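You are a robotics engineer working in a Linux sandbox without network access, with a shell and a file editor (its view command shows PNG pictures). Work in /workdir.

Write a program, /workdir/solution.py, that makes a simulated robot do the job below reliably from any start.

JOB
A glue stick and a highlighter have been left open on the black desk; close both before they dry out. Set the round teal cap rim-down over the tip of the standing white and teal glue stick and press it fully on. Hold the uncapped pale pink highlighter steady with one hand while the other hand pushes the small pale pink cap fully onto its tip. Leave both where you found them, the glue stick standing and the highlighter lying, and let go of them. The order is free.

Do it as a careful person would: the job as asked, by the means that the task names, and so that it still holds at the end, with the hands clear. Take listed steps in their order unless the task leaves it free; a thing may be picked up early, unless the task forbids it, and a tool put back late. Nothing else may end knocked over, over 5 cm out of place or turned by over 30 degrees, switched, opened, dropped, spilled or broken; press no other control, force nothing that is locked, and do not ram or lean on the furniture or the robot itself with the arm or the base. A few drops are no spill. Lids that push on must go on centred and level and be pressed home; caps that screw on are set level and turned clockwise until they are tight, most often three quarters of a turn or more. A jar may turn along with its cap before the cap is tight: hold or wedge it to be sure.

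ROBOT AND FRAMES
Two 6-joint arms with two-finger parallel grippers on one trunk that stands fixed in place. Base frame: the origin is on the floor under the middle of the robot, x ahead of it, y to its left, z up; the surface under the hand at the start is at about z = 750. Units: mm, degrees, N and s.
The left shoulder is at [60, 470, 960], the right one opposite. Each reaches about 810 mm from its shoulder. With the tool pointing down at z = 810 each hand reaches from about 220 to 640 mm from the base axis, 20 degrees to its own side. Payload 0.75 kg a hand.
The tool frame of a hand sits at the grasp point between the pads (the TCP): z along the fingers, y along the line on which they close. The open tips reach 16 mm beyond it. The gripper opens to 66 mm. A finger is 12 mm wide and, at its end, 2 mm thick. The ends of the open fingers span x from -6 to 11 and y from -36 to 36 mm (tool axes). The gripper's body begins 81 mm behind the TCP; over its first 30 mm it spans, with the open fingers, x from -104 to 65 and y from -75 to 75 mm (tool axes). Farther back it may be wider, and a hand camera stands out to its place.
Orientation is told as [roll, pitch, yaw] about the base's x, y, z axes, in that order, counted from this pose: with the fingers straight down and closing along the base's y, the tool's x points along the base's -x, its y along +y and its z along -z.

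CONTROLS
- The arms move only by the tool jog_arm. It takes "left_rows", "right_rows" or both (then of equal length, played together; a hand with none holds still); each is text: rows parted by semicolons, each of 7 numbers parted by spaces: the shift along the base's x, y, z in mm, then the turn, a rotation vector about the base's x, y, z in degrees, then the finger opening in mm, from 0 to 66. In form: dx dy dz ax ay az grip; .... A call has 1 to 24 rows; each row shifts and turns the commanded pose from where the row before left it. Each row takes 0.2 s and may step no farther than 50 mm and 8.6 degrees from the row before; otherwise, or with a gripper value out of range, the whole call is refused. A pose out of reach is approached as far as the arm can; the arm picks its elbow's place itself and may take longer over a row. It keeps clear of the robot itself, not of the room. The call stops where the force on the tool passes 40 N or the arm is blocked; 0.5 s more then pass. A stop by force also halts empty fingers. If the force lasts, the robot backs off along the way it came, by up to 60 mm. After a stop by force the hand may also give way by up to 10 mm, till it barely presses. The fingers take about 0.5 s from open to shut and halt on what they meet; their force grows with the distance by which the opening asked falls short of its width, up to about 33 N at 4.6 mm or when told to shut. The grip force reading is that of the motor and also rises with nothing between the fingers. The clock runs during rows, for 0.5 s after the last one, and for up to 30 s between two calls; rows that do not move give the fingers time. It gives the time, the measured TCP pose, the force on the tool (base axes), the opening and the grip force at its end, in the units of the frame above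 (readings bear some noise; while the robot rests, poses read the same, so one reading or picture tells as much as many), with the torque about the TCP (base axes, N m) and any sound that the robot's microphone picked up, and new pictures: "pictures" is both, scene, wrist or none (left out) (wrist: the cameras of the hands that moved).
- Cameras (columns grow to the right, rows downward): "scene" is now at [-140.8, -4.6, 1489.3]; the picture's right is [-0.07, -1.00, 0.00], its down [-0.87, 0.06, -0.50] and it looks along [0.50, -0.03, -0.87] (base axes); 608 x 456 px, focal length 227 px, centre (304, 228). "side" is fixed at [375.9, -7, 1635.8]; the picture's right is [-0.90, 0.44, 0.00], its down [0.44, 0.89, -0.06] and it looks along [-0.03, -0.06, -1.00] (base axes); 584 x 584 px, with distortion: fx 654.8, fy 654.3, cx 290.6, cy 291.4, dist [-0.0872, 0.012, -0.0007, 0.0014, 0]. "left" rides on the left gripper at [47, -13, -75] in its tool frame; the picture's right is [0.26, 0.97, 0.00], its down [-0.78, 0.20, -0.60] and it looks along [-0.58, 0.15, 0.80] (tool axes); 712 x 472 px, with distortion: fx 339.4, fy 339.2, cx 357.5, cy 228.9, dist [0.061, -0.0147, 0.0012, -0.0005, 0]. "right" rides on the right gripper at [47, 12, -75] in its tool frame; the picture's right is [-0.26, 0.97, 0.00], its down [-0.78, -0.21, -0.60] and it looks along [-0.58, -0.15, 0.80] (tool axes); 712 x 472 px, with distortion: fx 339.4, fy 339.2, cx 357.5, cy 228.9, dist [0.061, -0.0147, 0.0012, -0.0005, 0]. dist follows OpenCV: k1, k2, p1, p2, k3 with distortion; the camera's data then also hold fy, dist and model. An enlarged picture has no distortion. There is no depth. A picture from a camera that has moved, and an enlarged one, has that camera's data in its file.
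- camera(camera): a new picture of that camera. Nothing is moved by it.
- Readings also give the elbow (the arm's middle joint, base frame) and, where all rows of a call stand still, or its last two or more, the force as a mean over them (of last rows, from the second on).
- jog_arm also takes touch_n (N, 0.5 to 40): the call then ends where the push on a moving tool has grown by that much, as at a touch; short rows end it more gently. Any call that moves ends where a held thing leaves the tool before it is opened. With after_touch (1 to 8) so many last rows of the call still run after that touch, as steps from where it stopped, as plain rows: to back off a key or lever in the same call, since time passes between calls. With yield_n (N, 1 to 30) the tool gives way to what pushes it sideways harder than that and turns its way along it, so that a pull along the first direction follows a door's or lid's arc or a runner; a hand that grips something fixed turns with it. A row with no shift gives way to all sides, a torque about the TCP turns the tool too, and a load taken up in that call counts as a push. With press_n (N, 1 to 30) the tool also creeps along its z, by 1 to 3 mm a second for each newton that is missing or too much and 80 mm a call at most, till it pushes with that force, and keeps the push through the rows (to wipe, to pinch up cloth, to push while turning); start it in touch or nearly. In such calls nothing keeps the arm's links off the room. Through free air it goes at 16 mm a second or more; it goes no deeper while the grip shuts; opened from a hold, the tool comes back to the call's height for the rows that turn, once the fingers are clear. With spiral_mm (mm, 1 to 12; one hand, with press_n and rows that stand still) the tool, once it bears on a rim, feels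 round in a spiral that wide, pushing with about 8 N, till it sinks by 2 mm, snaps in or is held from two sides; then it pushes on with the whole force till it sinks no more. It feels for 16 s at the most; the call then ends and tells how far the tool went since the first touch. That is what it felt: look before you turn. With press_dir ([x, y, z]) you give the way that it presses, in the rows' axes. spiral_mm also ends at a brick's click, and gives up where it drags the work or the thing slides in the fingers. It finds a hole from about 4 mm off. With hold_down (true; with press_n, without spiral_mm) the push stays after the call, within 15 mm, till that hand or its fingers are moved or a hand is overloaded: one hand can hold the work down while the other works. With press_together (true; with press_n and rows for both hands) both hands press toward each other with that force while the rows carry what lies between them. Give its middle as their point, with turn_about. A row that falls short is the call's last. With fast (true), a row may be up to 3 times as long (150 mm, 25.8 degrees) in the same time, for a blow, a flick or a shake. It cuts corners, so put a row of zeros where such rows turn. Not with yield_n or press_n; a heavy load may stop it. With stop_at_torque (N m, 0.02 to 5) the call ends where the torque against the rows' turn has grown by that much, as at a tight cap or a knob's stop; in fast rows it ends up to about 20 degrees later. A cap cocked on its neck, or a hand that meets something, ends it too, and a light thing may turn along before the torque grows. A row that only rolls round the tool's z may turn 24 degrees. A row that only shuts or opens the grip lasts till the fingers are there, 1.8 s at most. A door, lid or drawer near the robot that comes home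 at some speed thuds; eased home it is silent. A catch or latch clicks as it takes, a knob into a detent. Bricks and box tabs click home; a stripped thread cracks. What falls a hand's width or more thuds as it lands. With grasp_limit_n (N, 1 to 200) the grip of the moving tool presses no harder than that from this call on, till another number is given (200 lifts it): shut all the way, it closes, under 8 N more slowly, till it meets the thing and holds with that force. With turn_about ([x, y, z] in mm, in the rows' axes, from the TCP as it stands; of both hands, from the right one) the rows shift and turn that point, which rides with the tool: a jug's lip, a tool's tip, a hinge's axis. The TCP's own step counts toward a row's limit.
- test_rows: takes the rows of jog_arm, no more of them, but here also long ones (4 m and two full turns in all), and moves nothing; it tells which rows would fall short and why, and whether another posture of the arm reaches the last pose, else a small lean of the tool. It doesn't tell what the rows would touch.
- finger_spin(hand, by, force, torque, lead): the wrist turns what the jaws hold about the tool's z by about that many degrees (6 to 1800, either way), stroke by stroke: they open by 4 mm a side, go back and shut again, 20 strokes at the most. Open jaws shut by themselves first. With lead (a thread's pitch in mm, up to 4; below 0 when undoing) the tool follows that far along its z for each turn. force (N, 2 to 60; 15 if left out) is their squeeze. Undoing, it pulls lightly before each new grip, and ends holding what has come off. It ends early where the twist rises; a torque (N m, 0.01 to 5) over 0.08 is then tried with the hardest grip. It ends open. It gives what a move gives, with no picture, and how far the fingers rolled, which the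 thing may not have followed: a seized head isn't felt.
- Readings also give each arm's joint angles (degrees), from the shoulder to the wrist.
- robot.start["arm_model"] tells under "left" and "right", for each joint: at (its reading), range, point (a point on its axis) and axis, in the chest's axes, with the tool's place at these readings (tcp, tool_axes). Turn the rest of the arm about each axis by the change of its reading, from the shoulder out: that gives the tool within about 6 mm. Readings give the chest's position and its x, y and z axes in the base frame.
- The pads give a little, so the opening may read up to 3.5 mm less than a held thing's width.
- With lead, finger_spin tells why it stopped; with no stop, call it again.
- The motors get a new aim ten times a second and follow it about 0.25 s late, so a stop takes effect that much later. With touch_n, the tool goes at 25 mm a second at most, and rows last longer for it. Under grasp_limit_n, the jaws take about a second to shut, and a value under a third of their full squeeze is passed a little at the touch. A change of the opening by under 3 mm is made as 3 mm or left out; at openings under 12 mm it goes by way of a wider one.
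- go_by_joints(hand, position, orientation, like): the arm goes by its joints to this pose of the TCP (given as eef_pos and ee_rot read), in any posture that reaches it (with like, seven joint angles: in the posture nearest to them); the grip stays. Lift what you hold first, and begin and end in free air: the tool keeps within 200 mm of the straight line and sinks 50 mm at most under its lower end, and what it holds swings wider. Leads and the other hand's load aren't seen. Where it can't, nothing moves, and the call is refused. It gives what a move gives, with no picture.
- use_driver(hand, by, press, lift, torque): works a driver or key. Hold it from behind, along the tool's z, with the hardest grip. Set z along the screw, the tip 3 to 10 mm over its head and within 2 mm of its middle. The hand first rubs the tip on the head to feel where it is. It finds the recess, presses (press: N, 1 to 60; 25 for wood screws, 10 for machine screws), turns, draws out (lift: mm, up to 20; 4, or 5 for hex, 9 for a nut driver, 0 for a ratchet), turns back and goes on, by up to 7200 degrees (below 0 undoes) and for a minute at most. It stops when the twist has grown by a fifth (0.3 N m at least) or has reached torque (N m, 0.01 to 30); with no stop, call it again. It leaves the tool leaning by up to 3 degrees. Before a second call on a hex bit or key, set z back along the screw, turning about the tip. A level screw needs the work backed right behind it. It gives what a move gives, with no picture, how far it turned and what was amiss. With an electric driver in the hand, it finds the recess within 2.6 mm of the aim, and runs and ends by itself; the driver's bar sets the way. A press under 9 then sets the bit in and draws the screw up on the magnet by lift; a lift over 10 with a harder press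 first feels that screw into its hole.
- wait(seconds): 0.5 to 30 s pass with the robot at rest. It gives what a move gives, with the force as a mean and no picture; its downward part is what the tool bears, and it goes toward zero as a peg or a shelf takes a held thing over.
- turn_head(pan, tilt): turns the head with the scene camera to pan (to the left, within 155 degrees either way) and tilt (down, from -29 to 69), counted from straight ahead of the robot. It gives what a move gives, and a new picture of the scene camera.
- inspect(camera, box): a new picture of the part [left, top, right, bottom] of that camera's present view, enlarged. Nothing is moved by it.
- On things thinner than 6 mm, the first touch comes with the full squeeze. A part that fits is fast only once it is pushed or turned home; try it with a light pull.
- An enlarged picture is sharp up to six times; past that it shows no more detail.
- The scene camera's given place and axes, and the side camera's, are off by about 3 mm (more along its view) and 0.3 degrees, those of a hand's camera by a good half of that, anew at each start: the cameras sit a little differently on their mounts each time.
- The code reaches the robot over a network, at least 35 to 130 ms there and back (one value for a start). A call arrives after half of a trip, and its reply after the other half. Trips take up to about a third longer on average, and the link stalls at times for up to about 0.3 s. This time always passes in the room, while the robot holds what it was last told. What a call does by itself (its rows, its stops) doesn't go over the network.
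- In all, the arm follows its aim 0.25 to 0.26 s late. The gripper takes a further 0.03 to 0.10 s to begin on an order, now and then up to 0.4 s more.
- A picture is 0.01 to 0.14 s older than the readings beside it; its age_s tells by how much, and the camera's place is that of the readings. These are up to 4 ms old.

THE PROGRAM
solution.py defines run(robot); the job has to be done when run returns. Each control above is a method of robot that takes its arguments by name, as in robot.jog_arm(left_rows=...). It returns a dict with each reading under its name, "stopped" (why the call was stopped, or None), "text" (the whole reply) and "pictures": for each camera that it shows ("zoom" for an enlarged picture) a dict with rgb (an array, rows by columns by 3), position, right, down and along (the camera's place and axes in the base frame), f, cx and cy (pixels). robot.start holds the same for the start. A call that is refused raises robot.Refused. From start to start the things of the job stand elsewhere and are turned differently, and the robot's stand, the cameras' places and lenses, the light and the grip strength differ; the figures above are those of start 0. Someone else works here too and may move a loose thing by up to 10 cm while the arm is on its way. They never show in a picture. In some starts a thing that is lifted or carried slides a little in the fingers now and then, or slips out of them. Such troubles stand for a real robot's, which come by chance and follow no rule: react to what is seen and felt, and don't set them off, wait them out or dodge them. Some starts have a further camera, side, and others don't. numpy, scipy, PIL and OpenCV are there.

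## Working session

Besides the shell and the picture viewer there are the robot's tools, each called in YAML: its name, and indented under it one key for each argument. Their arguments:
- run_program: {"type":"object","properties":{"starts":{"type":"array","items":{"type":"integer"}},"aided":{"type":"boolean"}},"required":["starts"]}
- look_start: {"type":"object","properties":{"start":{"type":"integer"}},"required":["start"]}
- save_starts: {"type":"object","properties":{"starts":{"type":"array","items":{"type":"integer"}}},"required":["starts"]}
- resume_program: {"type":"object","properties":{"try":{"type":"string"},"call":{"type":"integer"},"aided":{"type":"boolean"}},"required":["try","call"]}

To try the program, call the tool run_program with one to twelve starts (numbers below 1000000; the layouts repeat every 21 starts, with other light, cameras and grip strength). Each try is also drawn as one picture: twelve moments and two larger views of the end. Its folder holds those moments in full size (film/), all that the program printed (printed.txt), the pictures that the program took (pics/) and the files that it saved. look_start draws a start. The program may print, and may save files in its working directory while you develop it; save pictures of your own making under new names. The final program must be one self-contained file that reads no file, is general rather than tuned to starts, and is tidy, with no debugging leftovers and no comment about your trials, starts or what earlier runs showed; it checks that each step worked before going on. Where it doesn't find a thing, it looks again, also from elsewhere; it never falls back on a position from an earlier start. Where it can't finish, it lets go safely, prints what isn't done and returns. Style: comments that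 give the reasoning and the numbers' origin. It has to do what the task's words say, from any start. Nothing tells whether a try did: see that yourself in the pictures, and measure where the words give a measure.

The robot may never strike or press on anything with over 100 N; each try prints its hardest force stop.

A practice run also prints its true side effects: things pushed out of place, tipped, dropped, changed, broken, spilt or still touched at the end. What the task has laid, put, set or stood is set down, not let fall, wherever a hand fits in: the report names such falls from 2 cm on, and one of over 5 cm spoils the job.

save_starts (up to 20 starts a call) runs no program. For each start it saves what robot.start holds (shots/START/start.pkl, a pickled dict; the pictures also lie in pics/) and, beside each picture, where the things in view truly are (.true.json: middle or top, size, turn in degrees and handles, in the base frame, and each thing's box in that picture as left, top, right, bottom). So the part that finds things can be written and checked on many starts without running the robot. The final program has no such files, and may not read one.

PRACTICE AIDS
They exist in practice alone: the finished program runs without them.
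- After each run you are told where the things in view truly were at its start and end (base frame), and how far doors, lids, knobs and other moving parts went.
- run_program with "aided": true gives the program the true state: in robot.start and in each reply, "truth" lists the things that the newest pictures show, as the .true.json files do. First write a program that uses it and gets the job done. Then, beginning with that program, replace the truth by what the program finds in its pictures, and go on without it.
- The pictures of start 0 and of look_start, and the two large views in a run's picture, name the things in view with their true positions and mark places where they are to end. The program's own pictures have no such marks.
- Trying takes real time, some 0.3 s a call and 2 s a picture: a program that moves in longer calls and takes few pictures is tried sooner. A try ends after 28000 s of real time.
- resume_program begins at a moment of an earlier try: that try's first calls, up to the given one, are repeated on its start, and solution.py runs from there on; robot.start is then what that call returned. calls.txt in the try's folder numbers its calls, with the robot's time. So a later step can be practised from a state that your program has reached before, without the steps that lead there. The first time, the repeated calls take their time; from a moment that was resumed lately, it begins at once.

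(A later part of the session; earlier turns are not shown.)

```bash
cd /workdir; cat src/10_geom.py src/20_vision.py
```

```text
"""Closes a glue stick and a highlighter that lie open on a black desk.

The arms' readings are some millimetres and degrees off, while the caps fit to within a millimetre.
So the hands are guided by sight: each thing's known shape is fitted to enlarged pictures, and one
Kalman filter keeps track of both the things' poses and the errors of the arms' joints.

The glue stick is capped where it stands. The highlighter is held upright on the desk by one hand,
so that the desk bears the push, is capped by the other, and is laid back. A cap is felt on in small
steps and pressed till it is heard to snap. After each step, and after any trouble, the desk is
surveyed anew, and what is still amiss is done next.
"""

import contextlib
import itertools
import re

import cv2
import numpy as np
from scipy.ndimage import map_coordinates
from scipy.spatial import ConvexHull
from scipy.spatial.transform import Rotation

UP = np.array([0.0, 0.0, 1.0])
TOOL_DOWN = np.diag([-1.0, 1.0, -1.0])   # the tool's axes at roll, pitch, yaw = 0


# ---------------------------------------------------------------- poses (4 x 4, mm, degrees)

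def rot(vector):
    return Rotation.from_rotvec(vector, degrees=True).as_matrix()


def rotvec(matrix):
    return Rotation.from_matrix(matrix).as_rotvec(degrees=True)


def pose(position=(0, 0, 0), axes=np.eye(3)):
    T = np.eye(4)
    T[:3, :3], T[:3, 3] = axes, position
    return T


def inv(T):
    return pose(-T[:3, :3].T @ T[:3, 3], T[:3, :3].T)


def apply(T, points):
    return np.asarray(points, float) @ T[:3, :3].T + T[:3, 3]


def nudge(T, shift=(0, 0, 0), turn=(0, 0, 0), about=None):
    """T turned about a point (its own origin by default) and shifted, in the outer axes."""
    about = T[:3, 3] if about is None else about
    R = rot(turn)
    return pose(R @ (T[:3, 3] - about) + about + shift, R @ T[:3, :3])


def between(A, B):
    """The shift and the turn that take pose A to pose B."""
    return B[:3, 3] - A[:3, 3], rotvec(B[:3, :3] @ A[:3, :3].T)


def unit(v):
    return np.asarray(v, float) / np.linalg.norm(v)


def swing(a, b):
    """The least turn that takes direction a to direction b."""
    axis = np.cross(a, b)
    size = np.linalg.norm(axis)
    return axis / max(size, 1e-9) * np.degrees(np.arctan2(size, np.dot(a, b)))


def angle(a, b):
    return np.degrees(np.arctan2(np.linalg.norm(np.cross(a, b)), np.dot(a, b)))


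def heading(v):
    return np.degrees(np.arctan2(v[1], v[0]))


def leaning(azimuth, tilt):
    """Tool axes with the fingers leaning from straight down toward an azimuth, closing level."""
    return rot([0, 0, azimuth]) @ rot([0, -tilt, 0]) @ TOOL_DOWN


# ---------------------------------------------------------------- the shapes of the four things

def rod(width, z0, z1, bevel0=0.0, bevel1=0.0):
    """Corners of a bevelled cylinder along z."""
    a = np.linspace(0, 2 * np.pi, 72, endpoint=False)
    r = width / 2
    rings = [(r - bevel0, z0), (r, z0 + bevel0), (r, z1 - bevel1), (r - bevel1, z1)]
    return np.vstack([np.c_[k * np.cos(a), k * np.sin(a), np.full(len(a), z)] for k, z in rings])


def bar(wx, wy, z0, z1, radius):
    """Corners of a box along z with rounded edges."""
    ball = np.array([unit(v) for v in itertools.product(range(4), repeat=3) if max(v) == 3])
    corner = ball * radius + np.array([wx, wy, z1 - z0]) / 2 - radius
    return np.vstack([corner * s for s in itertools.product((-1, 1), repeat=3)]) + [0, 0, (z0 + z1) / 2]


def box(xs, ys, zs):
    return np.array(list(itertools.product(xs, ys, zs)), float)


class Shape:
    """Convex, coloured parts stacked along z."""

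    def __init__(self, parts, is_round):
        self.parts, self.is_round = parts, is_round
        corners = np.vstack([v for _, v in parts])
        self.z0, self.z1 = corners[:, 2].min(), corners[:, 2].max()
        self.radius = corners[:, 1].max()
        self.middle = np.array([0, 0, (self.z0 + self.z1) / 2])
        self.bounds = box((-self.radius, self.radius), (-self.radius, self.radius), (self.z0, self.z1))


# Sizes in mm, measured on the parts. Each has z toward its closed end or tip. The origin is a
# cap's rim, the glue stick's foot, and the highlighter's shoulder, where its cap comes to sit.
STICK_SHOULDER = 61.8
STICK_BODY = [("white", rod(25.15, 0, 15.8, 0.3, 0.3)), ("teal", rod(23.9, 15.8, 19.8)),
              ("white", rod(24.65, 19.8, 59.8)), ("teal", rod(24.3, 59.8, STICK_SHOULDER, 0, 0.6))]
STICK = Shape(STICK_BODY + [("teal", rod(19.0, STICK_SHOULDER, 76.4, 0, 0.6)),
                            ("white", rod(16.1, 76.4, 82.0, 0, 0.35))], True)
TEAL_CAP = Shape([("teal", rod(25.27, 0, 35, 0.1, 1.1))], True)
PEN_BODY = [("pink", bar(12, 12, -129, 0, 1.3))]
PEN = Shape(PEN_BODY + [("pink", rod(7.0, 0, 13.9, 0, 0.4)), ("pink", bar(2, 4, 13.9, 22, 0.3))], False)
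PINK_CAP = Shape([("pink", bar(12, 12, 0, 35.7, 1.3))], False)
CLOSED_STICK = Shape(STICK_BODY + [("teal", TEAL_CAP.parts[0][1] + STICK_SHOULDER * UP)], True)
CLOSED_PEN = Shape([("pink", bar(12, 12, -129, 35.7, 1.3))], False)


# ---------------------------------------------------------------- fitting a shape to a picture

def ramp(x, low, high):
    return np.clip((x - low) / (high - low), 0, 1)


def sample(image, at):
    return map_coordinates(image, at.T[::-1], order=0).T


class View:
    """An enlarged picture (these have no distortion) and how teal, pink or white each pixel is."""

    def __init__(self, picture):
        self.rgb = picture["rgb"].astype(np.float32)
        self.size = np.array(self.rgb.shape[1::-1])
        self.f = picture["f"]
        self.centre = np.array([picture["cx"], picture["cy"]]) - 0.5
        self.T = camera_pose(picture)
        smooth = cv2.GaussianBlur(self.rgb, (0, 0), 0.8)
        self.light, peak = smooth.min(2), smooth.max(2)
        self.dark = max(10.0, min(80.0, np.percentile(self.light, 30)))      # the desk's level
        # The black desk and hands take a tint from the light, the camera and what lies near them.
        # It is taken out of the dark pixels only: the bright pink is too pale to bear that.
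        tint = np.median(smooth[peak <= np.percentile(peak, 25)], 0) + 3
        tint = np.clip(tint / tint.mean() - 1, -0.12, 0.12)
        shade = 1 - ramp(peak, 1.3 * self.dark + 5, 2 * self.dark + 15)
        r, g, b = (smooth / (1 + tint * shade[..., None])).transpose(2, 0, 1)
        teal = ramp((np.minimum(g, b) - r) / (np.maximum(g, b) + 15), 0.08, 0.2)
        # Beige has red over green too, but also green over blue; lit pink may burn out to white.
        pink = np.maximum(ramp(r - g - 0.6 * np.maximum(g - b, 0), 4 + 0.015 * r, 10 + 0.035 * r), ramp(r, 240, 250))
        white = ramp(self.light, 1.2 * self.dark + 8, 1.7 * self.dark + 20) * (1 - teal)
        self.colour = {"teal": teal, "pink": pink, "white": white}

    def pixels(self, points):
        return points[..., :2] / points[..., 2:] * self.f + self.centre

    def ray(self, pixel):
        return unit(np.r_[(pixel - self.centre) / self.f, 1])


def camera_pose(picture):
    axes = np.array([picture["right"], picture["down"], picture["along"]]).T
    return pose(picture["position"], Rotation.from_matrix(axes).as_matrix())


def hidden(points, solids):
    """Which points (camera frame) lie in or behind one of these convex solids (lists of planes)."""
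    out = np.zeros(len(points), bool)
    for planes in solids:
        rate = points @ planes[:, :3].T
        t = -planes[:, 3] / np.where(abs(rate) < 1e-9, 1e-9, rate)
        enter = np.where(rate < 0, t, 0).max(1)
        leave = np.where(rate >= 0, t, 1).min(1)
        out |= np.maximum(enter, 0) < np.minimum(leave, 1)
    return out


class Outline:
    """Points, `step` pixels apart, where a shape at pose C (camera frame) shows an edge."""

    def __init__(self, view, shape, C, solids, step):
        hulls = []
        for _, corners in shape.parts:
            # A long part may pass beside the lens: cut it off 20 mm in front of it.
            corners = corners.copy()
            short = np.clip(20 - apply(C, corners)[:, 2], 0, None)
            corners[:, 2] += short / (C[2, 2] if abs(C[2, 2]) > 0.05 else 1)
            u = view.pixels(apply(C, corners))
            ring = cv2.convexHull(u.astype(np.float32), returnPoints=False)[:, 0]
            ring = np.r_[ring, ring[0]]
            edge = np.diff(u[ring], axis=0)
            length = np.linalg.norm(edge, axis=1) + 1e-9
            hulls.append((corners[ring], u[ring], np.c_[edge[:, 1], -edge[:, 0]] / length[:, None], length))

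        def depth(k, at):
            _, u, normal, length = hulls[k]
            return ((u[:-1] * normal).sum(1) - at @ normal.T)[:, length > 1e-3].min(1)

        # Of stacked parts, the one nearer to the lens along the axis hides the other.
        eye = inv(C)[2, 3]
        away = [max(v[:, 2].min() - eye, eye - v[:, 2].max(), 0) for _, v in shape.parts]
        found = []
        for k, (colour, _) in enumerate(shape.parts):
            corners, _, normal, length = hulls[k]
            run = np.r_[0, np.cumsum(length)]
            t = np.arange(step / 2, min(run[-1], 20000), step)
            i = np.searchsorted(run, t) - 1
            z = apply(C, corners)[:, 2]
            w = (t - run[i]) / length[i]
            w = (w * z[i] / (w * z[i] + (1 - w) * z[i + 1]))[:, None]
            X, n = corners[i] * (1 - w) + corners[i + 1] * w, normal[i]
            if shape.is_round and len(hulls) == 1 and 0 < unit(inv(C)[:3, 3] - [0, 0, shape.z1])[2] < 0.42:
                # Gloss pales an end face seen at under 25 degrees: use its near edge, not its far one.
                X[X[:, 2] > shape.z1 - 0.01, :2] *= -1
            at = view.pixels(apply(C, X))
            keep = ((at > -view.size / 3) & (at < view.size * 4 / 3)).all(1) & ~hidden(apply(C, X), solids)
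            beyond = np.full(len(at), "", "U5")
            for j in sorted(set(range(len(hulls))) - {k}, key=lambda j: -away[j]):
                if away[j] < away[k]:
                    keep &= (depth(j, at) < -1.5) & (depth(j, at + 3 * n) < 0)
                else:
                    beyond[depth(j, at + 2 * n) > 0] = shape.parts[j][0]
            keep &= beyond != colour
            # Teal is the surest colour, so an edge between white and teal counts as the teal's.
            flip = beyond == "teal"
            found.append((X[keep], np.where(flip[:, None], -n, n)[keep], np.where(flip, "teal", colour)[keep]))
        self.points, self.normals, self.colours = (np.concatenate(v) for v in zip(*found))


def find_edges(view, line, C, reach):
    """For each outline point the nearest good edge along its normal: pixel, in view, found."""
    n, rows = line.normals, np.arange(len(line.points))
    at = view.pixels(apply(C, line.points))
    s = np.arange(-reach - 7, reach + 8.0)
    across = np.c_[-n[:, 1], n[:, 0]][:, None, None] * np.array([-1.5, 0, 1.5])[:, None]
    grid = (at[:, None] + s[:, None] * n[:, None])[:, :, None] + across
    in_view = ((grid >= 0) & (grid <= view.size - 1)).all((1, 2, 3))

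    def profile(image):
        return map_coordinates(image, [grid[..., 1], grid[..., 0]], order=1).mean(2)

    own = np.zeros(grid.shape[:2])
    for colour in set(line.colours):
        own += profile(view.colour[colour]) * (line.colours == colour)[:, None]
    # Gloss greys a part's very edge, so its colour only vouches for an edge; the slope places it.
    inner = np.max([np.roll(own, k, 1) for k in range(2, 7)], 0)
    outer = np.mean([np.roll(own, -k, 1) for k in range(2, 5)], 0)
    rgb = np.stack([profile(view.rgb[..., c]) for c in range(3)], -1)
    step = np.roll(rgb, 1, 1) - np.roll(rgb, -1, 1)
    slope = np.linalg.norm(step, axis=2)
    peak = (slope >= np.roll(slope, 1, 1)) & (slope >= np.roll(slope, -1, 1)) & (abs(s) <= reach)
    score = peak * slope / (slope + 25) * inner * (1 - 0.75 * outer)
    best = np.maximum(np.argmax(score * np.exp(-0.5 * (s / (1.2 * reach)) ** 2), 1), 2)
    near = best[:, None] + np.arange(-2, 3)
    weight = (step[rows[:, None], near] * step[rows, best][:, None]).sum(-1)
    weight = np.clip(weight - 0.4 * weight[:, 2:3], 0, None)
    offset = (weight * s[near]).sum(1) / (weight.sum(1) + 1e-9)
    return at + offset[:, None] * n, in_view, in_view & (score[rows, best] > 0.1)


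class Fit:
    """A shape's pose C in the camera frame, and the share of its outline that was found.

    `cov` is what the picture alone leaves open, and `rest` the step by which it would go on.
    """

    def __init__(self, C, share=0.0, cov=None, rest=None):
        self.C, self.share, self.cov, self.rest = C, share, cov, rest


def refine(view, shape, C, solids, guess, trust, reaches):
    """Robust least squares on the edges within these reaches (mm), held to a guess by `trust`."""
    for mm in reaches:
        distance = apply(C, shape.middle)[2]
        if distance < 25:
            return Fit(C)
        reach = int(np.clip(mm * view.f / distance, 3, 60))
        line = Outline(view, shape, C, solids, np.clip(view.f / distance * 0.6, 2, 5))
        if len(line.points) < 12:
            return Fit(C)
        at, in_view, found = find_edges(view, line, C, reach)
        if found.sum() < 12:
            return Fit(C)
        X, n, at = line.points[found], line.normals[found], at[found]
        scale = max(0.7, reach / 3)
        for _ in range(5):
            P = apply(C, X)
            miss = ((view.pixels(P) - at) * n).sum(1)
            pull = np.c_[n, -(n * P[:, :2]).sum(1) / P[:, 2]] * view.f / P[:, 2:]
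            J = np.c_[pull, np.radians(np.cross(P - C[:3, 3], pull))]
            # Neighbouring points share their errors, so each counts as twice the scale off.
            w = 1 / (1 + (miss / scale) ** 2) ** 2 / (2 * scale) ** 2
            known = J.T @ (J * w[:, None])
            d = -np.linalg.solve(known + trust, J.T @ (w * miss) + trust @ np.r_[between(guess, C)])
            C = nudge(C, d[:3], d[3:])
    if in_view.sum() < 25:      # too little of it is in view to vouch for it
        return Fit(C)
    cov = np.linalg.inv(known + 1e-4 * np.eye(6))
    rest = -cov @ J.T @ (w * miss) - d
    if shape.is_round:
        cov[3:, 3:] += 1e4 * np.outer(C[:3, 2], C[:3, 2])
    return Fit(C, (1 / (1 + (miss / 1.3) ** 2)).sum() / in_view.sum(), cov, rest)


def slide(view, shape, C, solids, reach, spins):
    """The pose, shifted by up to `reach` pixels and spun in the picture, whose outline fits best."""
    middle = apply(C, shape.middle)
    gap = max(1.5, 1.5 * view.f / max(middle[2], 50))
    steps = np.arange(-reach, reach + 1, max(1, gap / 1.2, reach / 40))
    shifts = np.stack(np.meshgrid(steps, steps), -1).reshape(-1, 2)
    soft = {c: cv2.GaussianBlur(view.colour[c], (0, 0), gap / 1.5) for c, _ in shape.parts}
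    best, best_pose = 0, C
    for spin in spins:
        B = nudge(C, turn=unit(middle) * spin, about=middle)
        line = Outline(view, shape, B, solids, max(3, 1.5 * gap))
        if not len(line.points):
            continue
        at = view.pixels(apply(B, line.points))
        total = np.zeros(len(shifts))
        for colour in set(line.colours):
            mine = line.colours == colour
            inner, outer = (map_coordinates(soft[colour], (at[mine] + k * gap * line.normals[mine]
                                                           + shifts[:, None]).T[::-1], order=0, cval=np.nan)
                            for k in (-1, 1))
            # A point without an edge costs, or a bar would slide along to bring more of it in view.
            total += np.nansum(inner - outer - 0.3, 0)
        if total.max() > best:
            anchor = np.clip(at, 0, view.size).mean(0)
            turn = swing(view.ray(anchor), view.ray(anchor + shifts[np.argmax(total)]))
            best, best_pose = total.max(), pose(axes=rot(turn)) @ B
    return best_pose


def locate(view, shape, guess, spread, solids):
    """Fits a shape to a picture, from a guess at its pose whose covariance is `spread`."""
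    trust = np.linalg.inv(4 * spread + np.eye(6))
    mm, degrees = (np.sqrt(np.linalg.eigvalsh(M)[-1]) for M in (spread[:3, :3], spread[3:5, 3:5]))
    fine = (1.5, 1, 0.6, 0.4, 0.4)
    fits = [refine(view, shape, guess, solids, guess, trust, fine)]
    if fits[0].share < 0.9:
        reach = min((3 * mm + 2) / max(apply(guess, shape.middle)[2], 50), 0.35) * view.f
        C = slide(view, shape, guess, solids, reach, min(degrees + 2, 6) * np.array([0, -1, 1, -2, 2]))
        fits.append(refine(view, shape, C, solids, guess, trust, (4, 4, 2.5) * int(mm > 2) + fine))
    best = max(fits, key=lambda fit: fit.share)
    if not shape.is_round and 0.3 < best.share < 0.95:
        # A square bar has nearly the same outline when rolled a little, or when shifted till the
        # near edge of its end face passes for the far one: try both, either way.
        for change in (-10 * best.C[:3, 2], 10 * best.C[:3, 2]):
            fits.append(refine(view, shape, nudge(best.C, turn=change), solids, guess, trust, fine))
            if mm > 5:
                fits.append(refine(view, shape, nudge(best.C, change), solids, guess, trust, (4, 4, 2.5) + fine))
    return max(fits, key=lambda fit: fit.share)


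def search(view, shape, poses, spots, solids):
    """The likeliest of these poses, moved to any of these spots: those with the shape's colours
    inside their outline and not outside it, where the dark desk should be."""
    to_camera = inv(view.T)
    dark = 1 - ramp(view.rgb.max(2), 1.5 * view.dark + 15, 2.2 * view.dark + 30)
    likely = np.max([view.colour[colour] for colour, _ in shape.parts], 0) > 0.4
    if not shape.is_round:      # there is much pink paper about, but not with the desk close by
        likely &= cv2.blur(dark, (41, 41)) > 0.15
    middles = apply(to_camera, spots + apply(poses[0], shape.middle))
    spots = spots[sample(likely, view.pixels(middles)) & (middles[:, 2] > 50) & ~hidden(middles, solids)]
    scores = np.zeros((len(poses), len(spots)))
    tiles = spots // 150      # within such a tile a thing is seen from much the same side
    for tile in np.unique(tiles, axis=0):
        here = (tiles == tile).all(1)
        for score, T in zip(scores, poses):
            C = to_camera @ nudge(T, spots[here].mean(0))
            gap = 3 * view.f / apply(C, shape.middle)[2]      # 3 mm, in pixels
            edge = Outline(view, shape, C, [], 2 * gap)
            at = view.pixels(apply(to_camera, spots[here, None] + apply(T, edge.points)))
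            for colour in set(edge.colours):
                mine, image = edge.colours == colour, view.colour[colour]
                inner, outer = (at[:, mine] + k * gap * edge.normals[mine] for k in (-1, 1))
                fit = sample(image, inner) * (1 - sample(image, outer)) * (0.25 + 0.75 * sample(dark, outer))
                score[here] += fit.sum(1) / len(mine)
    best = []
    while len(best) < 3 and scores.max(initial=0) > 0.3:
        k, spot = np.unravel_index(scores.argmax(), scores.shape)
        best.append(nudge(poses[k], spots[spot]))
        scores[:, np.linalg.norm(spots - spots[spot], axis=1) < 20] = 0
    return best


def shows_hole(view, shape, C, z):
    """Whether a round cap's end at z is open: part of a bore is under half as bright as its rim."""
    ring, light = rod(2 * shape.radius, z, z), view.rgb.sum(2)
    *disc, rim = (sample(light, view.pixels(apply(C, ring * [k, k, 1]))) for k in (0.15, 0.3, 0.45, 0.6, 0.86))
    return np.percentile(disc, 10) < 0.55 * np.median(rim)
```

```bash
cd /workdir; cat src/30_arm.py src/40_world.py
```

```text
# ---------------------------------------------------------------- one arm

JOINTS = [0, 1, 3, 4, 5, 6]      # the readings list a seventh joint that these arms lack
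ELBOW, WRIST_BEND = 2, 4
# How far each joint may truly stand from its reading, in degrees; the wrist is the loosest.
OFFSET_SPREAD = np.array([2.0, 1.5, 1.5, 4.0, 3.0, 4.0])
# Degrees by which a joint's aim must lead it before friction lets it follow (measured; taken a
# little short, so that a move falls short rather than overshoots).
PLAY = np.array([0.18, 1.1, 0.22, 0.12, 0.2, 0.08])
MOST_SAG = 22.0, 4.0      # mm and degrees: twice what a free hand comes to rest from its aim
STIFFNESS = np.array([3.3, 3.3, 3.3, 0.9, 0.9, 0.6])      # N m a degree, from pressing on the desk
# The hand behind its fingers, measured in pictures of it: rail, two camera mounts and wrist.
HAND = [box((-24, 24), (-75, 75), (-112, -74)), box((20, 68), (-28, 28), (-112, -66)),
        box((-108, -20), (-25, 25), (-142, -90)), box((-35, 35), (-35, 35), (-235, -112))]


class Trouble(Exception):
    """Something is not as planned: the hands let go safely, and the step begins anew."""


def line(A, B, mm=30.0, degrees=6.0):
    """Poses after A along the straight way to B, at most so far apart."""
    shift, turn = between(A, B)
    n = int(max(1, np.ceil(np.linalg.norm(shift) / mm), np.ceil(np.linalg.norm(turn) / degrees)))
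    return [nudge(A, shift * k / n, turn * k / n) for k in range(1, n + 1)]


def fingers(gap):
    """The corners of the two toed-in fingers in the tool's frame, measured in its pictures."""
    y = gap / 2
    one = np.vstack([box((-1, 7), (y, y + 2), (16,)), box((-6, 12), (y + 0.6, y + 6), (0,)),
                     box((-24, 30), (y + 6, y + 30), (-60,))])
    return [one, one * [1, -1, 1]]


class Arm:
    """An arm's kinematics and moves. Its joints truly stand `offset` from what the motors read."""

    def __init__(self, robot, hand):
        self.robot, self.hand = robot, hand
        model, chest = robot.start["arm_model"][hand], np.array(robot.start["chest position"])
        self.rest, self.range, self.points, self.axes = (
            np.array(model[key], float)[JOINTS] for key in ("at", "range", "point", "axis"))
        self.points += chest
        self.shoulder = self.points[1]
        self.axes /= np.linalg.norm(self.axes, axis=1)[:, None]
        self.rest_pose = pose(model["tcp"] + chest, Rotation.from_matrix(np.transpose(model["tool_axes"])).as_matrix())
        self.offset, self.play = np.zeros(6), np.zeros(6)
        self.load, self.heard_snap = None, False
        self.failed_at = []      # postures to shun: what failed there may well fail there again
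        self.read(robot.start)
        self.aim, self.opening = self.reading, 66.0
        self.sag = np.zeros((2, 3))      # the shift and turn from where the tool rests to its aim, play apart
        self.lens = robot.start["pictures"][hand]
        self.mount = inv(self.reading) @ camera_pose(self.lens)

    def forward(self, q):
        """The tool's pose, and its shift and turn for each degree of each joint."""
        T, axes, points = np.eye(4), [], []
        for R, axis, point in zip(rot(self.axes * (q - self.rest)[:, None]), self.axes, self.points):
            axes.append(T[:3, :3] @ axis)
            points.append(apply(T, point))
            T = T @ pose(point - R @ point, R)
        T = T @ self.rest_pose
        return T, np.c_[np.radians(np.cross(axes, T[:3, 3] - points)), axes].T

    def solve(self, T, q):
        """The joint angles near q that come closest to a pose, and by how much they miss it."""
        weight = np.repeat([1.0, 3.0], 3)
        for _ in range(25):
            at, J = self.forward(q)
            miss, J = np.r_[between(at, T)] * weight, J * weight[:, None]
            step = np.linalg.solve(J.T @ J + 0.01 * np.eye(6), J.T @ miss)
            if abs(step).max() < 1e-3:
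                break
            q = q + step * min(1, 25 / abs(step).max())
            q[ELBOW] = max(q[ELBOW], 5)
        return q, np.linalg.norm(miss)

    def leeway(self, q):
        """By how many degrees a posture is surely within the joints' ranges, and its elbow bent past 30."""
        return min((np.minimum(q - self.range[:, 0], self.range[:, 1] - q) - 3 * OFFSET_SPREAD).min(), q[ELBOW] - 30)

    def postures(self, T):
        """The joint angles that reach a pose, with the wrist bent either way."""
        way = heading(T[:3, 3] - self.shoulder) * self.axes[0, 2]
        q, miss = self.solve(T, np.array([way, 35, 85, 0, 50 if T[2, 2] < -0.5 else -50, 0]))
        flipped = q * [1, 1, 1, 1, -1, 1] + [0, 0, 0, 180, 0, 180]
        return [(p + 180) % 360 - 180 for p in (q, flipped) if miss < 0.5]

    def way(self, a, b, count):
        """Postures from a to b: the tool goes straight, the wrist's joints evenly, so that they cannot whirl."""
        for q, point in zip(np.linspace(a, b, count), np.linspace(*(self.forward(p)[0][:3, 3] for p in (a, b)), count)):
            for _ in range(4):
                T, J = self.forward(q)
                q[:3] += np.clip(np.linalg.solve(J[:3, :3], point - T[:3, 3]), -15, 15)
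            yield q

    @property
    def T(self):
        """Where the tool truly is, as far as is known."""
        return self.forward(self.q + self.offset)[0]

    def read(self, reply):
        def get(name):
            return np.array(reply[f"{self.hand}_{name}"], float)

        axes = Rotation.from_euler("xyz", get("ee_rot"), degrees=True).as_matrix() @ TOOL_DOWN
        self.reading = pose(get("eef_pos"), axes)
        self.q = self.solve(self.reading, get("joint angles")[JOINTS])[0]
        self.gap, self.reply = float(get("finger_gap")), reply

    def check(self, reply):
        """Takes in the reply to a move, which must have run to its end with the load still held."""
        self.read(reply)
        self.heard_snap |= "snap" in str(reply.get("heard"))
        short = max(map(float, re.findall(r"short by ([\d.]+) mm", reply["text"])), default=0)
        stop = reply["stopped"] or (short > 10 and "its aim was out of reach")      # less passes for sag
        if stop:      # that takes the aim back to where the tool is
            self.aim, self.play, self.sag = self.reading, np.zeros(6), np.zeros((2, 3))
        if self.load and self.gap < self.load.shape.radius:
            lost, self.load = self.load, None
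            lost.place, lost.holder, lost.dropped = None, None, True
            raise Trouble(f"the {lost.name} slipped out of the {self.hand} hand")
        if stop:
            self.fail(f"the {self.hand} arm was stopped: {stop}")

    def fail(self, reason):
        self.failed_at.append(self.q)
        raise Trouble(reason)

    def learn_sag(self):
        """Takes how far the tool rests from its aim for sag, but only so far: it may rest on something."""
        sag = np.array(between(self.forward(self.q + self.play)[0], self.aim))
        self.sag = sag / np.maximum(1, np.linalg.norm(sag, axis=1) / MOST_SAG)[:, None]

    def jog(self, aims):
        """Plays rows through these aims."""
        aims = [T for A, B in zip([self.aim] + aims, aims) for T in line(A, B, 49, 8.4)]
        for k in range(0, len(aims), 24):
            rows = []
            for aim in aims[k:k + 24]:
                rows.append(" ".join(f"{v:.3f}" for v in np.r_[between(self.aim, aim) + (self.opening,)]))
                self.aim = aim
            self.check(self.robot.jog_arm(**{f"{self.hand}_rows": ";".join(rows)}))

    def follow(self, path, pushes=0):
        """Goes through true poses; each joint's aim leads by its play, and so as to push (N, at each pose)."""
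        q, play, aims = self.q, self.play, []
        for T, push in zip(path, np.broadcast_to(pushes, (len(path), 3))):
            step = self.solve(T, q + self.offset)[0] - self.offset - q
            q, play = q + step, np.clip(play + 6 * step, -PLAY, PLAY)
            lead = np.degrees(push @ self.forward(q)[1][:3]) / 1000 / STIFFNESS
            aims.append(nudge(self.forward(q + play + lead)[0], *self.sag))
        self.jog(aims)
        self.play = np.clip(play + q - self.q, -PLAY, PLAY)

    def go(self, T, within=3.0, mm=30.0, tries=4, lowest=-np.inf):
        """Moves straight, and again till the tool is within so many mm. `lowest` bounds the sag's z."""
        for _ in range(tries):
            self.follow(line(self.T, T, mm))
            shift, turn = between(self.T, T)
            if np.linalg.norm(shift) > MOST_SAG[0] + 5:
                raise Trouble(f"the {self.hand} hand is held up on its way")
            self.learn_sag()
            self.sag[0, 2] = max(self.sag[0, 2], lowest)
            # Height is the coarsest of an arm's moves, and matters least.
            if np.linalg.norm(np.r_[shift * [1, 1, 0.5], turn * 0.5]) < within:
                break

    def swing_to(self, goal):
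        """Goes to these true joint angles along `way`, by the joints, some 35 degrees at a time."""
        start = self.q + self.offset
        for q in np.array(list(self.way(start, goal, 2 + int(abs(goal - start).max() / 35))))[1:] - self.offset:
            aim = nudge(self.forward(q)[0], *self.sag)
            angles = Rotation.from_matrix(aim[:3, :3] @ TOOL_DOWN).as_euler("xyz", degrees=True)
            try:
                reply = self.robot.go_by_joints(hand=self.hand, position=aim[:3, 3].tolist(),
                                                orientation=angles.tolist(), like=np.insert(q, 2, 0).tolist())
            except self.robot.Refused:      # its search is not sure to find this posture: lead it there
                self.follow([self.forward(p + self.offset)[0] for p in np.linspace(self.q, q, 10)[1:]])
            else:
                self.aim, self.play = aim, np.clip(q - self.q, -PLAY, PLAY)
                self.check(reply)
        if abs(self.q + self.offset - goal).max() > 15:
            raise Trouble(f"the {self.hand} arm did not get where it was sent")
        self.learn_sag()

    def grip(self, opening):
        self.opening = opening
        self.jog([self.aim])


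# ---------------------------------------------------------------- where hands and things truly are

DESK = 750.0
PLATE = box((-100, 150), (-600, 600), (870, 890))      # the arms' own base plate, measured in pictures
SLIP = np.array([4, 0.3, 4, 1, 3, 1])      # between the pads a thing can only slide, and turn about y


def carry(arm_to_point):
    """What a shift and turn at one point come to at another point of the same body."""
    A = np.eye(6)
    A[:3, 3:] = np.radians(np.cross(np.eye(3), arm_to_point)).T
    return A


def both(R):
    return np.kron(np.eye(2), R)


class Thing:
    """A shape with its pose in the room, or, while a hand has it, in that hand's frame.

    `holds` are where along its axis it may be gripped, and `seat` where a cap's rim comes to sit on it.
    """

    def __init__(self, name, shape, holds, seat=None):
        self.name, self.shape, self.holds, self.seat = name, shape, holds, seat
        self.opening = 2 * shape.radius + 20
        self.slot, self.place, self.holder, self.taken = None, None, None, None
        self.dropped = False      # it slipped out, and has not been set down since
        self.fallen = False       # a cap that has fallen over, whose two ends may be mistaken

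    @property
    def T(self):
        return self.holder.T @ self.place if self.holder else self.place

    def turned_over(self, T):
        return T @ pose(2 * self.shape.middle, rot([180, 0, 0]))


class World:
    """A Kalman filter on the arms' offsets, the head camera's error and the things' poses."""

    def __init__(self, robot):
        self.robot = robot
        self.arms = {hand: Arm(robot, hand) for hand in ("left", "right")}
        slots = [slice(k, k + 6) for k in range(0, 42, 6)]
        self.slot = dict(zip(("left", "right", "scene"), slots))
        # Caps are held well above their rims; the highlighter, for its cap, just behind its shoulder.
        self.stick = Thing("glue stick", STICK, [45], STICK_SHOULDER)
        self.pen = Thing("highlighter", PEN, [-20, -60, -100], 0)
        self.teal_cap, self.pink_cap = Thing("teal cap", TEAL_CAP, [22]), Thing("pink cap", PINK_CAP, [24])
        self.things = [self.stick, self.pen, self.teal_cap, self.pink_cap]
        for thing, slot in zip(self.things, slots[3:]):
            thing.slot = slot
        self.P = np.diag(np.r_[OFFSET_SPREAD, OFFSET_SPREAD, 3, 3, 3, 0.3, 0.3, 0.3, np.ones(24)] ** 2)
        self.head_error, self.head_lens = np.zeros(6), robot.start["pictures"]["scene"]
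        self.seen_at = {hand: arm.q for hand, arm in self.arms.items()}
        self.caps, self.view = {self.stick: self.teal_cap, self.pen: self.pink_cap}, None

    def put(self, thing, T, spread):
        """Starts anew on a thing's pose in the room."""
        thing.place, thing.holder = T, None
        self.P[thing.slot], self.P[:, thing.slot] = 0, 0
        self.loosen(thing, spread)

    def loosen(self, thing, spread):
        self.P[thing.slot, thing.slot] += np.diag(np.square(spread, dtype=float))

    def doubt_arm(self, arm):
        slot = self.slot[arm.hand]
        self.P[slot, slot] += np.diag(OFFSET_SPREAD ** 2)

    def change_frame(self, thing, holder):
        """Hands a thing over from the room to a hand, or back (holder None)."""
        arm, T = holder or thing.holder, thing.T
        self.drift(arm)
        F = np.eye(42)
        F[thing.slot] = self.thing_rows(thing)
        if holder:
            F[thing.slot] = both(arm.T[:3, :3].T) @ (F[thing.slot] - self.camera_rows(arm.hand, T[:3, 3]))
        self.P = F @ self.P @ F.T
        thing.place, thing.holder = inv(arm.T) @ T if holder else T, holder
        arm.load = thing if holder else None

    def drift(self, arm):
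        """Posture and slack change the offsets a little with every move."""
        moved = abs(arm.q - self.seen_at[arm.hand])
        spread = OFFSET_SPREAD * min(moved.max() / 120, 0.8) + np.minimum(0.3 * moved, 0.08) + 0.02
        slot = self.slot[arm.hand]
        self.P[slot, slot] += np.diag(spread ** 2)
        self.seen_at[arm.hand] = arm.q

    def camera(self, name):
        if name == "scene":
            return nudge(camera_pose(self.head_lens), self.head_error[:3], self.head_error[3:])
        return self.arms[name].T @ self.arms[name].mount

    def camera_rows(self, name, point):
        """How the filter's errors move a point that rides with a camera."""
        rows = np.zeros((6, 42))
        if name == "scene":
            T, J = self.camera(name), np.eye(6)
        else:
            T, J = self.arms[name].forward(self.arms[name].q + self.arms[name].offset)
        rows[:, self.slot[name]] = carry(point - T[:3, 3]) @ J
        return rows

    def thing_rows(self, thing):
        """How the filter's errors move a thing."""
        rows = self.camera_rows(thing.holder.hand, thing.T[:3, 3]) if thing.holder else np.zeros((6, 42))
        rows[:, thing.slot] = both(thing.holder.T[:3, :3]) if thing.holder else np.eye(6)
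        return rows

    def update(self, H, miss, noise, gate):
        """Takes in a measurement, unless it lies more than `gate` standard deviations off."""
        S = H @ self.P @ H.T + noise
        if miss @ np.linalg.solve(S, miss) > gate ** 2:
            return False
        gain = self.P @ H.T @ np.linalg.inv(S)
        self.P -= gain @ S @ gain.T
        self.P = (self.P + self.P.T) / 2
        x = gain @ miss
        self.head_error += x[self.slot["scene"]]
        for hand, arm in self.arms.items():
            arm.offset = arm.offset + x[self.slot[hand]]
        for thing in self.things:
            if thing.place is not None:
                thing.place = nudge(thing.place, *x[thing.slot].reshape(2, 3))
        return True

    def doubt(self, name, thing):
        """How uncertain a thing's middle and its turn are as seen from a camera: mm, degrees."""
        middle = apply(thing.T, thing.shape.middle)
        H = carry(middle - thing.T[:3, 3]) @ self.thing_rows(thing) - self.camera_rows(name, middle)
        S = H @ self.P @ H.T
        across = np.eye(3) - np.outer(thing.T[:3, 2], thing.T[:3, 2]) * thing.shape.is_round
        return np.sqrt([np.linalg.eigvalsh(M)[-1] for M in (S[:3, :3], across @ S[3:, 3:] @ across)])

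    def picture(self, name, points, margin):
        """An enlarged picture of these points of the room, with a margin in mm."""
        lens = self.head_lens if name == "scene" else self.arms[name].lens
        size = np.array(lens["rgb"].shape[1::-1])
        p = apply(inv(self.camera(name)), points)
        depth = np.maximum(p[:, 2:], 30)
        u = np.clip(p[:, :2] / depth, -1.3, 1.3)
        u *= 1 + lens.get("dist", [0])[0] * (u ** 2).sum(1, keepdims=True)
        u, room = u * lens["f"] + [lens["cx"], lens["cy"]], margin / depth * lens["f"]
        low, high = np.clip((u - room).min(0), 0, size), np.clip((u + room).max(0), 0, size)
        half = size * np.clip(((high - low) / size).max(), 1 / 6, 1) / 2     # sharp up to six times
        middle = np.clip((low + high) / 2, half, size - half)
        corners = [int(v) for v in np.r_[middle - half, middle + half]]
        return View(self.robot.inspect(camera=name, box=corners)["pictures"]["zoom"])

    def solids(self, name, thing):
        """What may hide a thing from a camera: the hands, the other things, the base plate."""
        to_camera = inv(self.camera(name))
        bodies = [apply(arm.T, finger) for arm in self.arms.values() for finger in fingers(arm.gap + 1)]
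        bodies += [apply(arm.T, piece) for arm in self.arms.values() if arm.hand != name for piece in HAND]
        bodies += [apply(other.T, corners) for other in self.things if other is not thing and other.place is not None
                   for _, corners in other.shape.parts]
        return [ConvexHull(apply(to_camera, corners)).equations for corners in bodies + [PLATE]]

    def fit(self, name, view, thing):
        """Looks for a thing in a picture, about where it is expected. Returns the fit, and what `take_in` needs."""
        camera = self.camera(name)
        guess = inv(camera) @ thing.T
        H = both(camera[:3, :3].T) @ (self.thing_rows(thing) - self.camera_rows(name, thing.T[:3, 3]))
        return locate(view, thing.shape, guess, H @ self.P @ H.T, self.solids(name, thing)), guess, H

    def fit_at(self, name, view, thing, place):
        """The fit that comes of expecting a thing at another place."""
        was, thing.place = thing.place, place
        fit = self.fit(name, view, thing)[0]
        thing.place = was
        return fit

    def take_in(self, fit, guess, H):
        miss = np.r_[between(guess, fit.C)]
        # Beyond the fit's own scatter: 0.4 % of the distance from the shapes' sizes, and a part
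        # of the miss, since the filter takes turns to be small.
        extra = np.repeat([0.1, 0.3] + 0.04 * np.linalg.norm(miss.reshape(2, 3), axis=1), 3)
        noise = fit.cov + np.diag(extra ** 2)
        noise[:3, :3] += np.outer(fit.C[:3, 3], fit.C[:3, 3]) * 0.004 ** 2
        return self.update(H, miss + fit.rest, noise, gate=6)

    def measure(self, name, view, thing, least):
        """Takes in where a picture shows a thing, if at least this share of its outline is found."""
        fit, *rest = self.fit(name, view, thing)
        if fit.share >= max(least, 0.7 if thing.holder else 0) and self.take_in(fit, *rest):
            return True
        if not thing.holder:
            return False
        # It may have slid in the fingers, a little or a lot. But their shade, too, spoils an outline:
        # another place has to fit clearly better.
        before, bar = self.P.copy(), max(0.6, fit.share + 0.15 if fit.share < 0.7 else 0)
        for spread in (SLIP, SLIP * [1, 1, 1, 1, 5, 1]):
            self.loosen(thing, spread)
            slid = self.fit(name, view, thing)
            if slid[0].share >= bar and self.take_in(*slid):
                return True
        self.P = before
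        return fit.share >= least and self.take_in(fit, *rest)

    def look(self, name, things, points=None, least=0.45):
        """One picture of some things (or of given points on them); returns those that were found."""
        latest = max((arm.reply for arm in self.arms.values()), key=lambda reply: reply["clock"])
        for arm in self.arms.values():
            arm.read(latest)
            self.drift(arm)
        if points is None:
            points = np.vstack([apply(thing.T, thing.shape.bounds) for thing in things])
        self.view = self.picture(name, points, 5 + 2.5 * max(self.doubt(name, thing)[0] for thing in things))
        return [thing for thing in things if self.measure(name, self.view, thing, least)]
```

```bash
cd /workdir; cat src/50_plan.py src/55_desk.py
```

```text
# ---------------------------------------------------------------- choosing grasps and ways

SAFE = 35.0      # mm of room before a hand has seen its work: 5 degrees on the joints come to that
PLATE_EDGE = box([PLATE[-1, 0] + 10], range(-400, 401, 25), [PLATE[-1, 2]])
NO_PLAN = np.inf, None


def skin(shape, T):
    """Points, some 6 mm apart, on the sides of a thing at pose T."""
    a = np.arange(16) * np.pi / 8
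    ring = np.c_[np.cos(a), np.sin(a), 0 * a]
    ring *= shape.radius / (1 if shape.is_round else abs(ring).max(1, keepdims=True))
    return apply(T, np.vstack([ring + UP * z for z in np.linspace(shape.z0, shape.z1, int(shape.z1 - shape.z0) // 6)]))


def backed(T, mm):
    return nudge(T, -mm * T[:3, 2])


class Bulk:
    """The convex pieces of a hand with its fingers so far apart, and of what it holds."""

    def __init__(self, gap, shape=None, *places):
        pieces = HAND + fingers(gap) + [apply(place, shape.bounds) for place in places]
        self.corners, self.pieces = np.vstack(pieces), pieces
        self.planes = [ConvexHull(piece).equations for piece in pieces]

    def room(self, T, others, working=True):
        """The least distance to these points, the plate and the desk, which fingers at work may touch."""
        x, _, z = apply(T, self.corners[:8 * len(HAND)] if working else self.corners).T
        least = np.minimum(z - DESK, np.maximum(x - PLATE[-1, 0], z - PLATE[-1, 2])).min()
        p = apply(inv(T), np.vstack([others, PLATE_EDGE]))
        return min((p @ e[:, :3].T + e[:, 3]).max(1).min(initial=least) for e in self.planes)

    def skin(self, T):
        """Points, some 20 mm apart, on the lines between each piece's corners."""
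        points = np.vstack([np.linspace(piece[:, None], piece, 9).reshape(-1, 3) for piece in self.pieces])
        return apply(T, points[np.unique(points // 20, axis=0, return_index=True)[1]])


def strain(arm, q):
    """How ill a posture suits fine work. Friction swamps a stretched arm; a straight wrist whirls."""
    if arm.leeway(q) < 0:
        return np.inf
    stretched, straight = max(0, 65 - q[ELBOW]) / 10, max(0, 25 - abs(q[WRIST_BEND])) / 8
    cramped = max(0, 5 - arm.leeway(q)) / 2
    failures = sum(abs(q - posture).max() < 25 for posture in arm.failed_at)
    return stretched ** 2 + straight ** 2 + cramped ** 2 + (q[3] / 70) ** 2 + (q[5] / 150) ** 2 + 2 * failures


def rate(arm, first, last, bulk, others):
    """The cost of working straight from one pose to another, and the posture to begin in."""
    room = min(bulk.room(T, others) for T in line(first, last, 20))
    best = NO_PLAN
    for q in arm.postures(last) if room > 3 else []:
        begin, miss = arm.solve(first, q)
        cost = strain(arm, q) + strain(arm, begin) / 3 + abs(q - begin).max() / 40 + (max(0, 30 - room) / 8) ** 2
        if miss < 0.5 and cost < best[0]:
            best = cost, begin
    return best


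def cheapest(plans, what):
    """Of (cost, ...) tuples the one that costs least, without its cost."""
    best = min(plans, key=lambda plan: plan[0], default=NO_PLAN)
    if best[0] == np.inf:
        raise Trouble(f"there is no safe way to {what}")
    return best[1:]


def best_few(plans, count=None):
    return sorted((plan for plan in plans if plan[0] < np.inf), key=lambda plan: plan[0])[:count]


def spins(shape, step=15):
    """The turns about its axis after which a thing looks the same."""
    return [pose(axes=rot(UP * k)) for k in range(0, 360, step if shape.is_round else 90)]


def resting(shape, tilt, toward, spot=(0, 0, 0)):
    """A thing on the desk with its middle over a spot, its axis tilted from upright toward a heading."""
    R = rot(UP * toward) @ rot([0, tilt, 0])
    return pose(spot - R @ shape.middle * [1, 1, 0] + UP * (DESK - (shape.bounds @ R[2]).min()), R)


def spun(shape, targets):
    return [(cost, T @ spin) for cost, T in targets for spin in spins(shape)]


def nearby(shape, T):
    """(cost, pose) for a thing at T, or up to 20 mm and 10 degrees from it."""
    shifts = [shift for shift in box(*[range(-20, 21, 10)] * 2, (0,)) if np.linalg.norm(shift) <= 20]
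    return [(np.linalg.norm(shift) / 3 + abs(turn) / 3, nudge(T, shift, turn * UP, apply(T, shape.middle)))
            for shift in shifts for turn in (0, -10, 10)]


def grasp(hold, lean):
    """The tool's pose in a thing's frame, gripping it at z = `hold` and `lean` degrees off its axis.

    With a lean over 0 the camera is on the side of the rim or the tail, where it sees the cap go on.
    """
    R = leaning(0, lean)
    return pose(UP * hold - R @ [3, 0, 5], R)      # the pads' middle, 11 mm from the tips


def best_pick(arm, thing, T, grasp, others):
    """The best turn of a grasp about a thing at T: cost, grasp, first posture, how far back that is."""
    bulk, best = Bulk(thing.opening), (np.inf, None, None, None)
    step = 15 if abs(T[2, 2]) > 0.5 else 10      # round a lying thing the desk leaves little to choose from
    tips = box((-6, 11), np.array([-1, 1]) * (thing.opening / 2 + 3), (16,))      # as the gripper's data give them
    for G in (spin @ grasp for spin in spins(thing.shape, step)):
        askew, steep = -(T @ G)[2, 1:3]
        short = DESK + 2 - apply(T @ G, tips)[:, 2].min()
        if steep > 0.55 and short < 9.5 * steep:      # the fingers may stay a little short, to clear the desk
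            G = backed(G, max(short, 0) / steep)
            far = next((mm for mm in (100, 130, 160) if bulk.room(backed(T @ G, mm), others) > SAFE), 190)
            cost, q = rate(arm, backed(T @ G, far), T @ G, bulk, others)
            cost += (8 * askew) ** 2      # askew, one finger stays well above the other
            if cost < best[0]:
                best = cost, G, q, far
    return best


def over(base, seat, place, height, back=0.0):
    """The tool's pose that has a cap's rim so high over its seat, and so far back from it."""
    T = base @ nudge(seat, UP * height) @ inv(place)
    return nudge(T, -back * unit(T[:3, 2] * [1, 1, 0]))


def best_mate(arm, cap, place, base, T, others, seats=None):
    """Of the ways to bring a cap onto a base at pose T the best: cost, first posture, seat."""
    bulk, tip = Bulk(cap.opening, cap.shape, place), base.shape.z1 - base.seat
    seats = [nudge(spin, UP * base.seat) for spin in seats or spins(cap.shape)]
    return min(((*rate(arm, over(T, seat, place, tip + 25, 75), over(T, seat, place, 0), bulk, others), seat)
                for seat in seats), key=lambda option: option[0])


def best_set_down(arm, thing, place, targets, others, most=np.inf):
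    """Of these (cost, pose) targets the best to set a thing down at: cost, first posture, pose."""
    bulk, G, best = Bulk(thing.opening, thing.shape, place), inv(place), (np.inf, None, None)
    for extra, T in best_few(targets):
        goal = T @ G
        # Askew, one finger would meet the desk first; and no hand reaches up from under it.
        if extra < min(best[0], most) and abs(goal[2, 1]) < 0.3 and goal[2, 2] < 0.2:
            cost, q = rate(arm, nudge(goal, 40 * UP), goal, bulk, others)
            if cost + extra < best[0]:
                best = cost + extra, q, T
    return best


# ---------------------------------------------------------------- finding the things on the desk

AREA = box((190, 700), (-330, 260), (DESK,))      # the part of the desk that either hand can reach


def grid(mm):
    low, high = AREA.min(0), AREA.max(0)
    return box(np.arange(low[0], high[0], mm), np.arange(low[1], high[1], mm), (0,))


class Desk(World):
    """Searches the desk, and remembers where each thing was found."""

    def __init__(self, robot):
        super().__init__(robot)
        self.home, self.overview = {}, None

    def overlaps(self, thing):
        """Whether a thing, as it was found, would lie inside another: then it is a piece of that one."""
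        for other in self.things:
            if other is not thing and other.place is not None:
                x, y, z = apply(inv(other.T) @ thing.T, thing.shape.middle)
                if np.hypot(x, y) < other.shape.radius and other.shape.z0 - 10 < z < other.shape.z1 + 10:
                    return True
        return False

    def find(self, camera, view, thing, spots, fallen=False):
        """Searches a wide picture for a thing, and checks what looks like it in an enlarged one."""
        shape = thing.shape
        if shape is CLOSED_PEN:      # its ends look alike: it points much as it did
            poses = [resting(shape, 90, heading(self.home[thing][:3, 2]) + k) for k in range(-90, 90, 5)]
        elif fallen or shape is PEN:
            poses = [resting(shape, 90, k) for k in range(0, 360, 15 if fallen else 5)]
        else:
            poses = [resting(shape, 0, k) for k in range(0, 1 if shape.is_round else 90, 15)]
        # Bits of pink paper can show over four fifths of a lying pink cap's outline.
        least = 0.88 if fallen and shape is PINK_CAP else 0.7
        for T in search(view, shape, poses, spots, self.solids(camera, thing)):
            self.put(thing, T, [4, 4, 0.3, 0.1, 0.1, 10])
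            if shape is PEN:      # all of it but its thin tip fits either way round
                close = self.picture(camera, apply(T, shape.bounds), 30)
                thing.place = max(T, thing.turned_over(T), key=lambda T: self.fit_at(camera, close, thing, T).share)
            if self.look(camera, [thing], least=least) and not self.overlaps(thing):
                if not (thing.taken or fallen):
                    self.home[thing] = thing.T
                return True
        thing.place = None
        return False

    def survey(self, things):
        """Finds these things anew: with the head's camera, and what that misses with the hands'."""
        before = {thing: thing.place for thing in things}
        for thing in things:
            thing.place = None
        self.head_lens = self.robot.turn_head(pan=0, tilt=52)["pictures"]["scene"]
        view = self.picture("scene", AREA, 0)
        self.overview = self.overview or view      # taken with the hands aside
        for camera in ("scene", "left", "right"):
            if camera != "scene" and any(thing.place is None for thing in things):
                for thing in self.things:      # those that are found show how this hand truly stands
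                    if thing.place is not None:
                        self.look(camera, [thing])
                view = self.picture(camera, AREA, 0)
            for thing in things:
                if thing.place is None and not self.find(camera, view, thing, grid(3)) and thing is not self.pen:
                    self.find(camera, view, thing, grid(3), fallen=True)
        for cap in self.caps.values():
            if cap in things and cap.place is not None:
                self.tell_ends(cap, before[cap])

    def tell_ends(self, cap, before):
        """A cap's outline is the same either way round. If it is as it was left, so are its ends.

        Of a fallen cap, the teal one shows its bore. The pink one shows none: it has to be tried.
        """
        along = 0 if before is None else cap.T[:3, 2] @ before[:3, 2]
        wrong = along < -0.7
        cap.fallen |= abs(along) < 0.7 and bool(cap.taken or cap.T[2, 2] < 0.5)
        for camera in self.slot if cap.fallen and cap is self.teal_cap else ():
            facing = unit(self.camera(camera)[:3, 3] - cap.T[:3, 3]) @ cap.T[:3, 2]
            if abs(facing) > 0.25 and all(self.look(camera, [cap]) for _ in range(2)):
                C, z = inv(self.camera(camera)) @ cap.T, cap.shape.z1 * (facing > 0)
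                if not hidden(apply(C, [UP * z]), self.solids(camera, cap)).any():
                    wrong = shows_hole(self.view, cap.shape, C, z) == (facing > 0)
                    break
        if wrong:
            cap.place = cap.turned_over(cap.place)

    def watch(self):
        """Checks that nothing was moved. A hand's camera could not tell that from its own error."""
        for thing in self.things:
            if thing.place is not None and not thing.holder and not self.look("scene", [thing], least=0.6):
                was, P, spots = thing.T, self.P.copy(), grid(3)
                near = np.linalg.norm((spots - apply(was, thing.shape.middle))[:, :2], axis=1) < 120
                found = self.find("scene", self.picture("scene", AREA, 0), thing, spots[near])
                if found and np.linalg.norm(apply(thing.T - was, thing.shape.middle)) > 10:
                    raise Trouble(f"the {thing.name} has been moved")
                thing.place, self.P = was, P      # an arm hides it

    def bare_spots(self):
        """Places with the desk in sight for 60 mm all round, and what each costs.

        In shadow the floor looks like the desk, so they keep near the line of the things' own places.
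        """
        spots, view = grid(35), self.overview
        homes = np.array([apply(T, thing.shape.middle) * [1, 1, 0] for thing, T in self.home.items()])
        across = np.cross(UP, np.linalg.svd(homes - homes.mean(0))[2][0])
        aside = abs((spots - homes.mean(0)) @ across)
        near = (aside < 75) & (np.linalg.norm(spots[:, None] - homes, axis=2).min(1) < 140)
        to_camera = inv(view.T)
        around = apply(to_camera, spots[:, None] + box(*[range(-60, 61, 8)] * 2, (DESK,)))
        dark = sample(view.light < 1.5 * view.dark, view.pixels(around)).mean(1) > 0.8
        plate = hidden(apply(to_camera, spots + DESK * UP), [ConvexHull(apply(to_camera, PLATE)).equations])
        good = near & dark & ~plate
        return list(zip((aside[good] / 50) ** 2, spots[good]))
```

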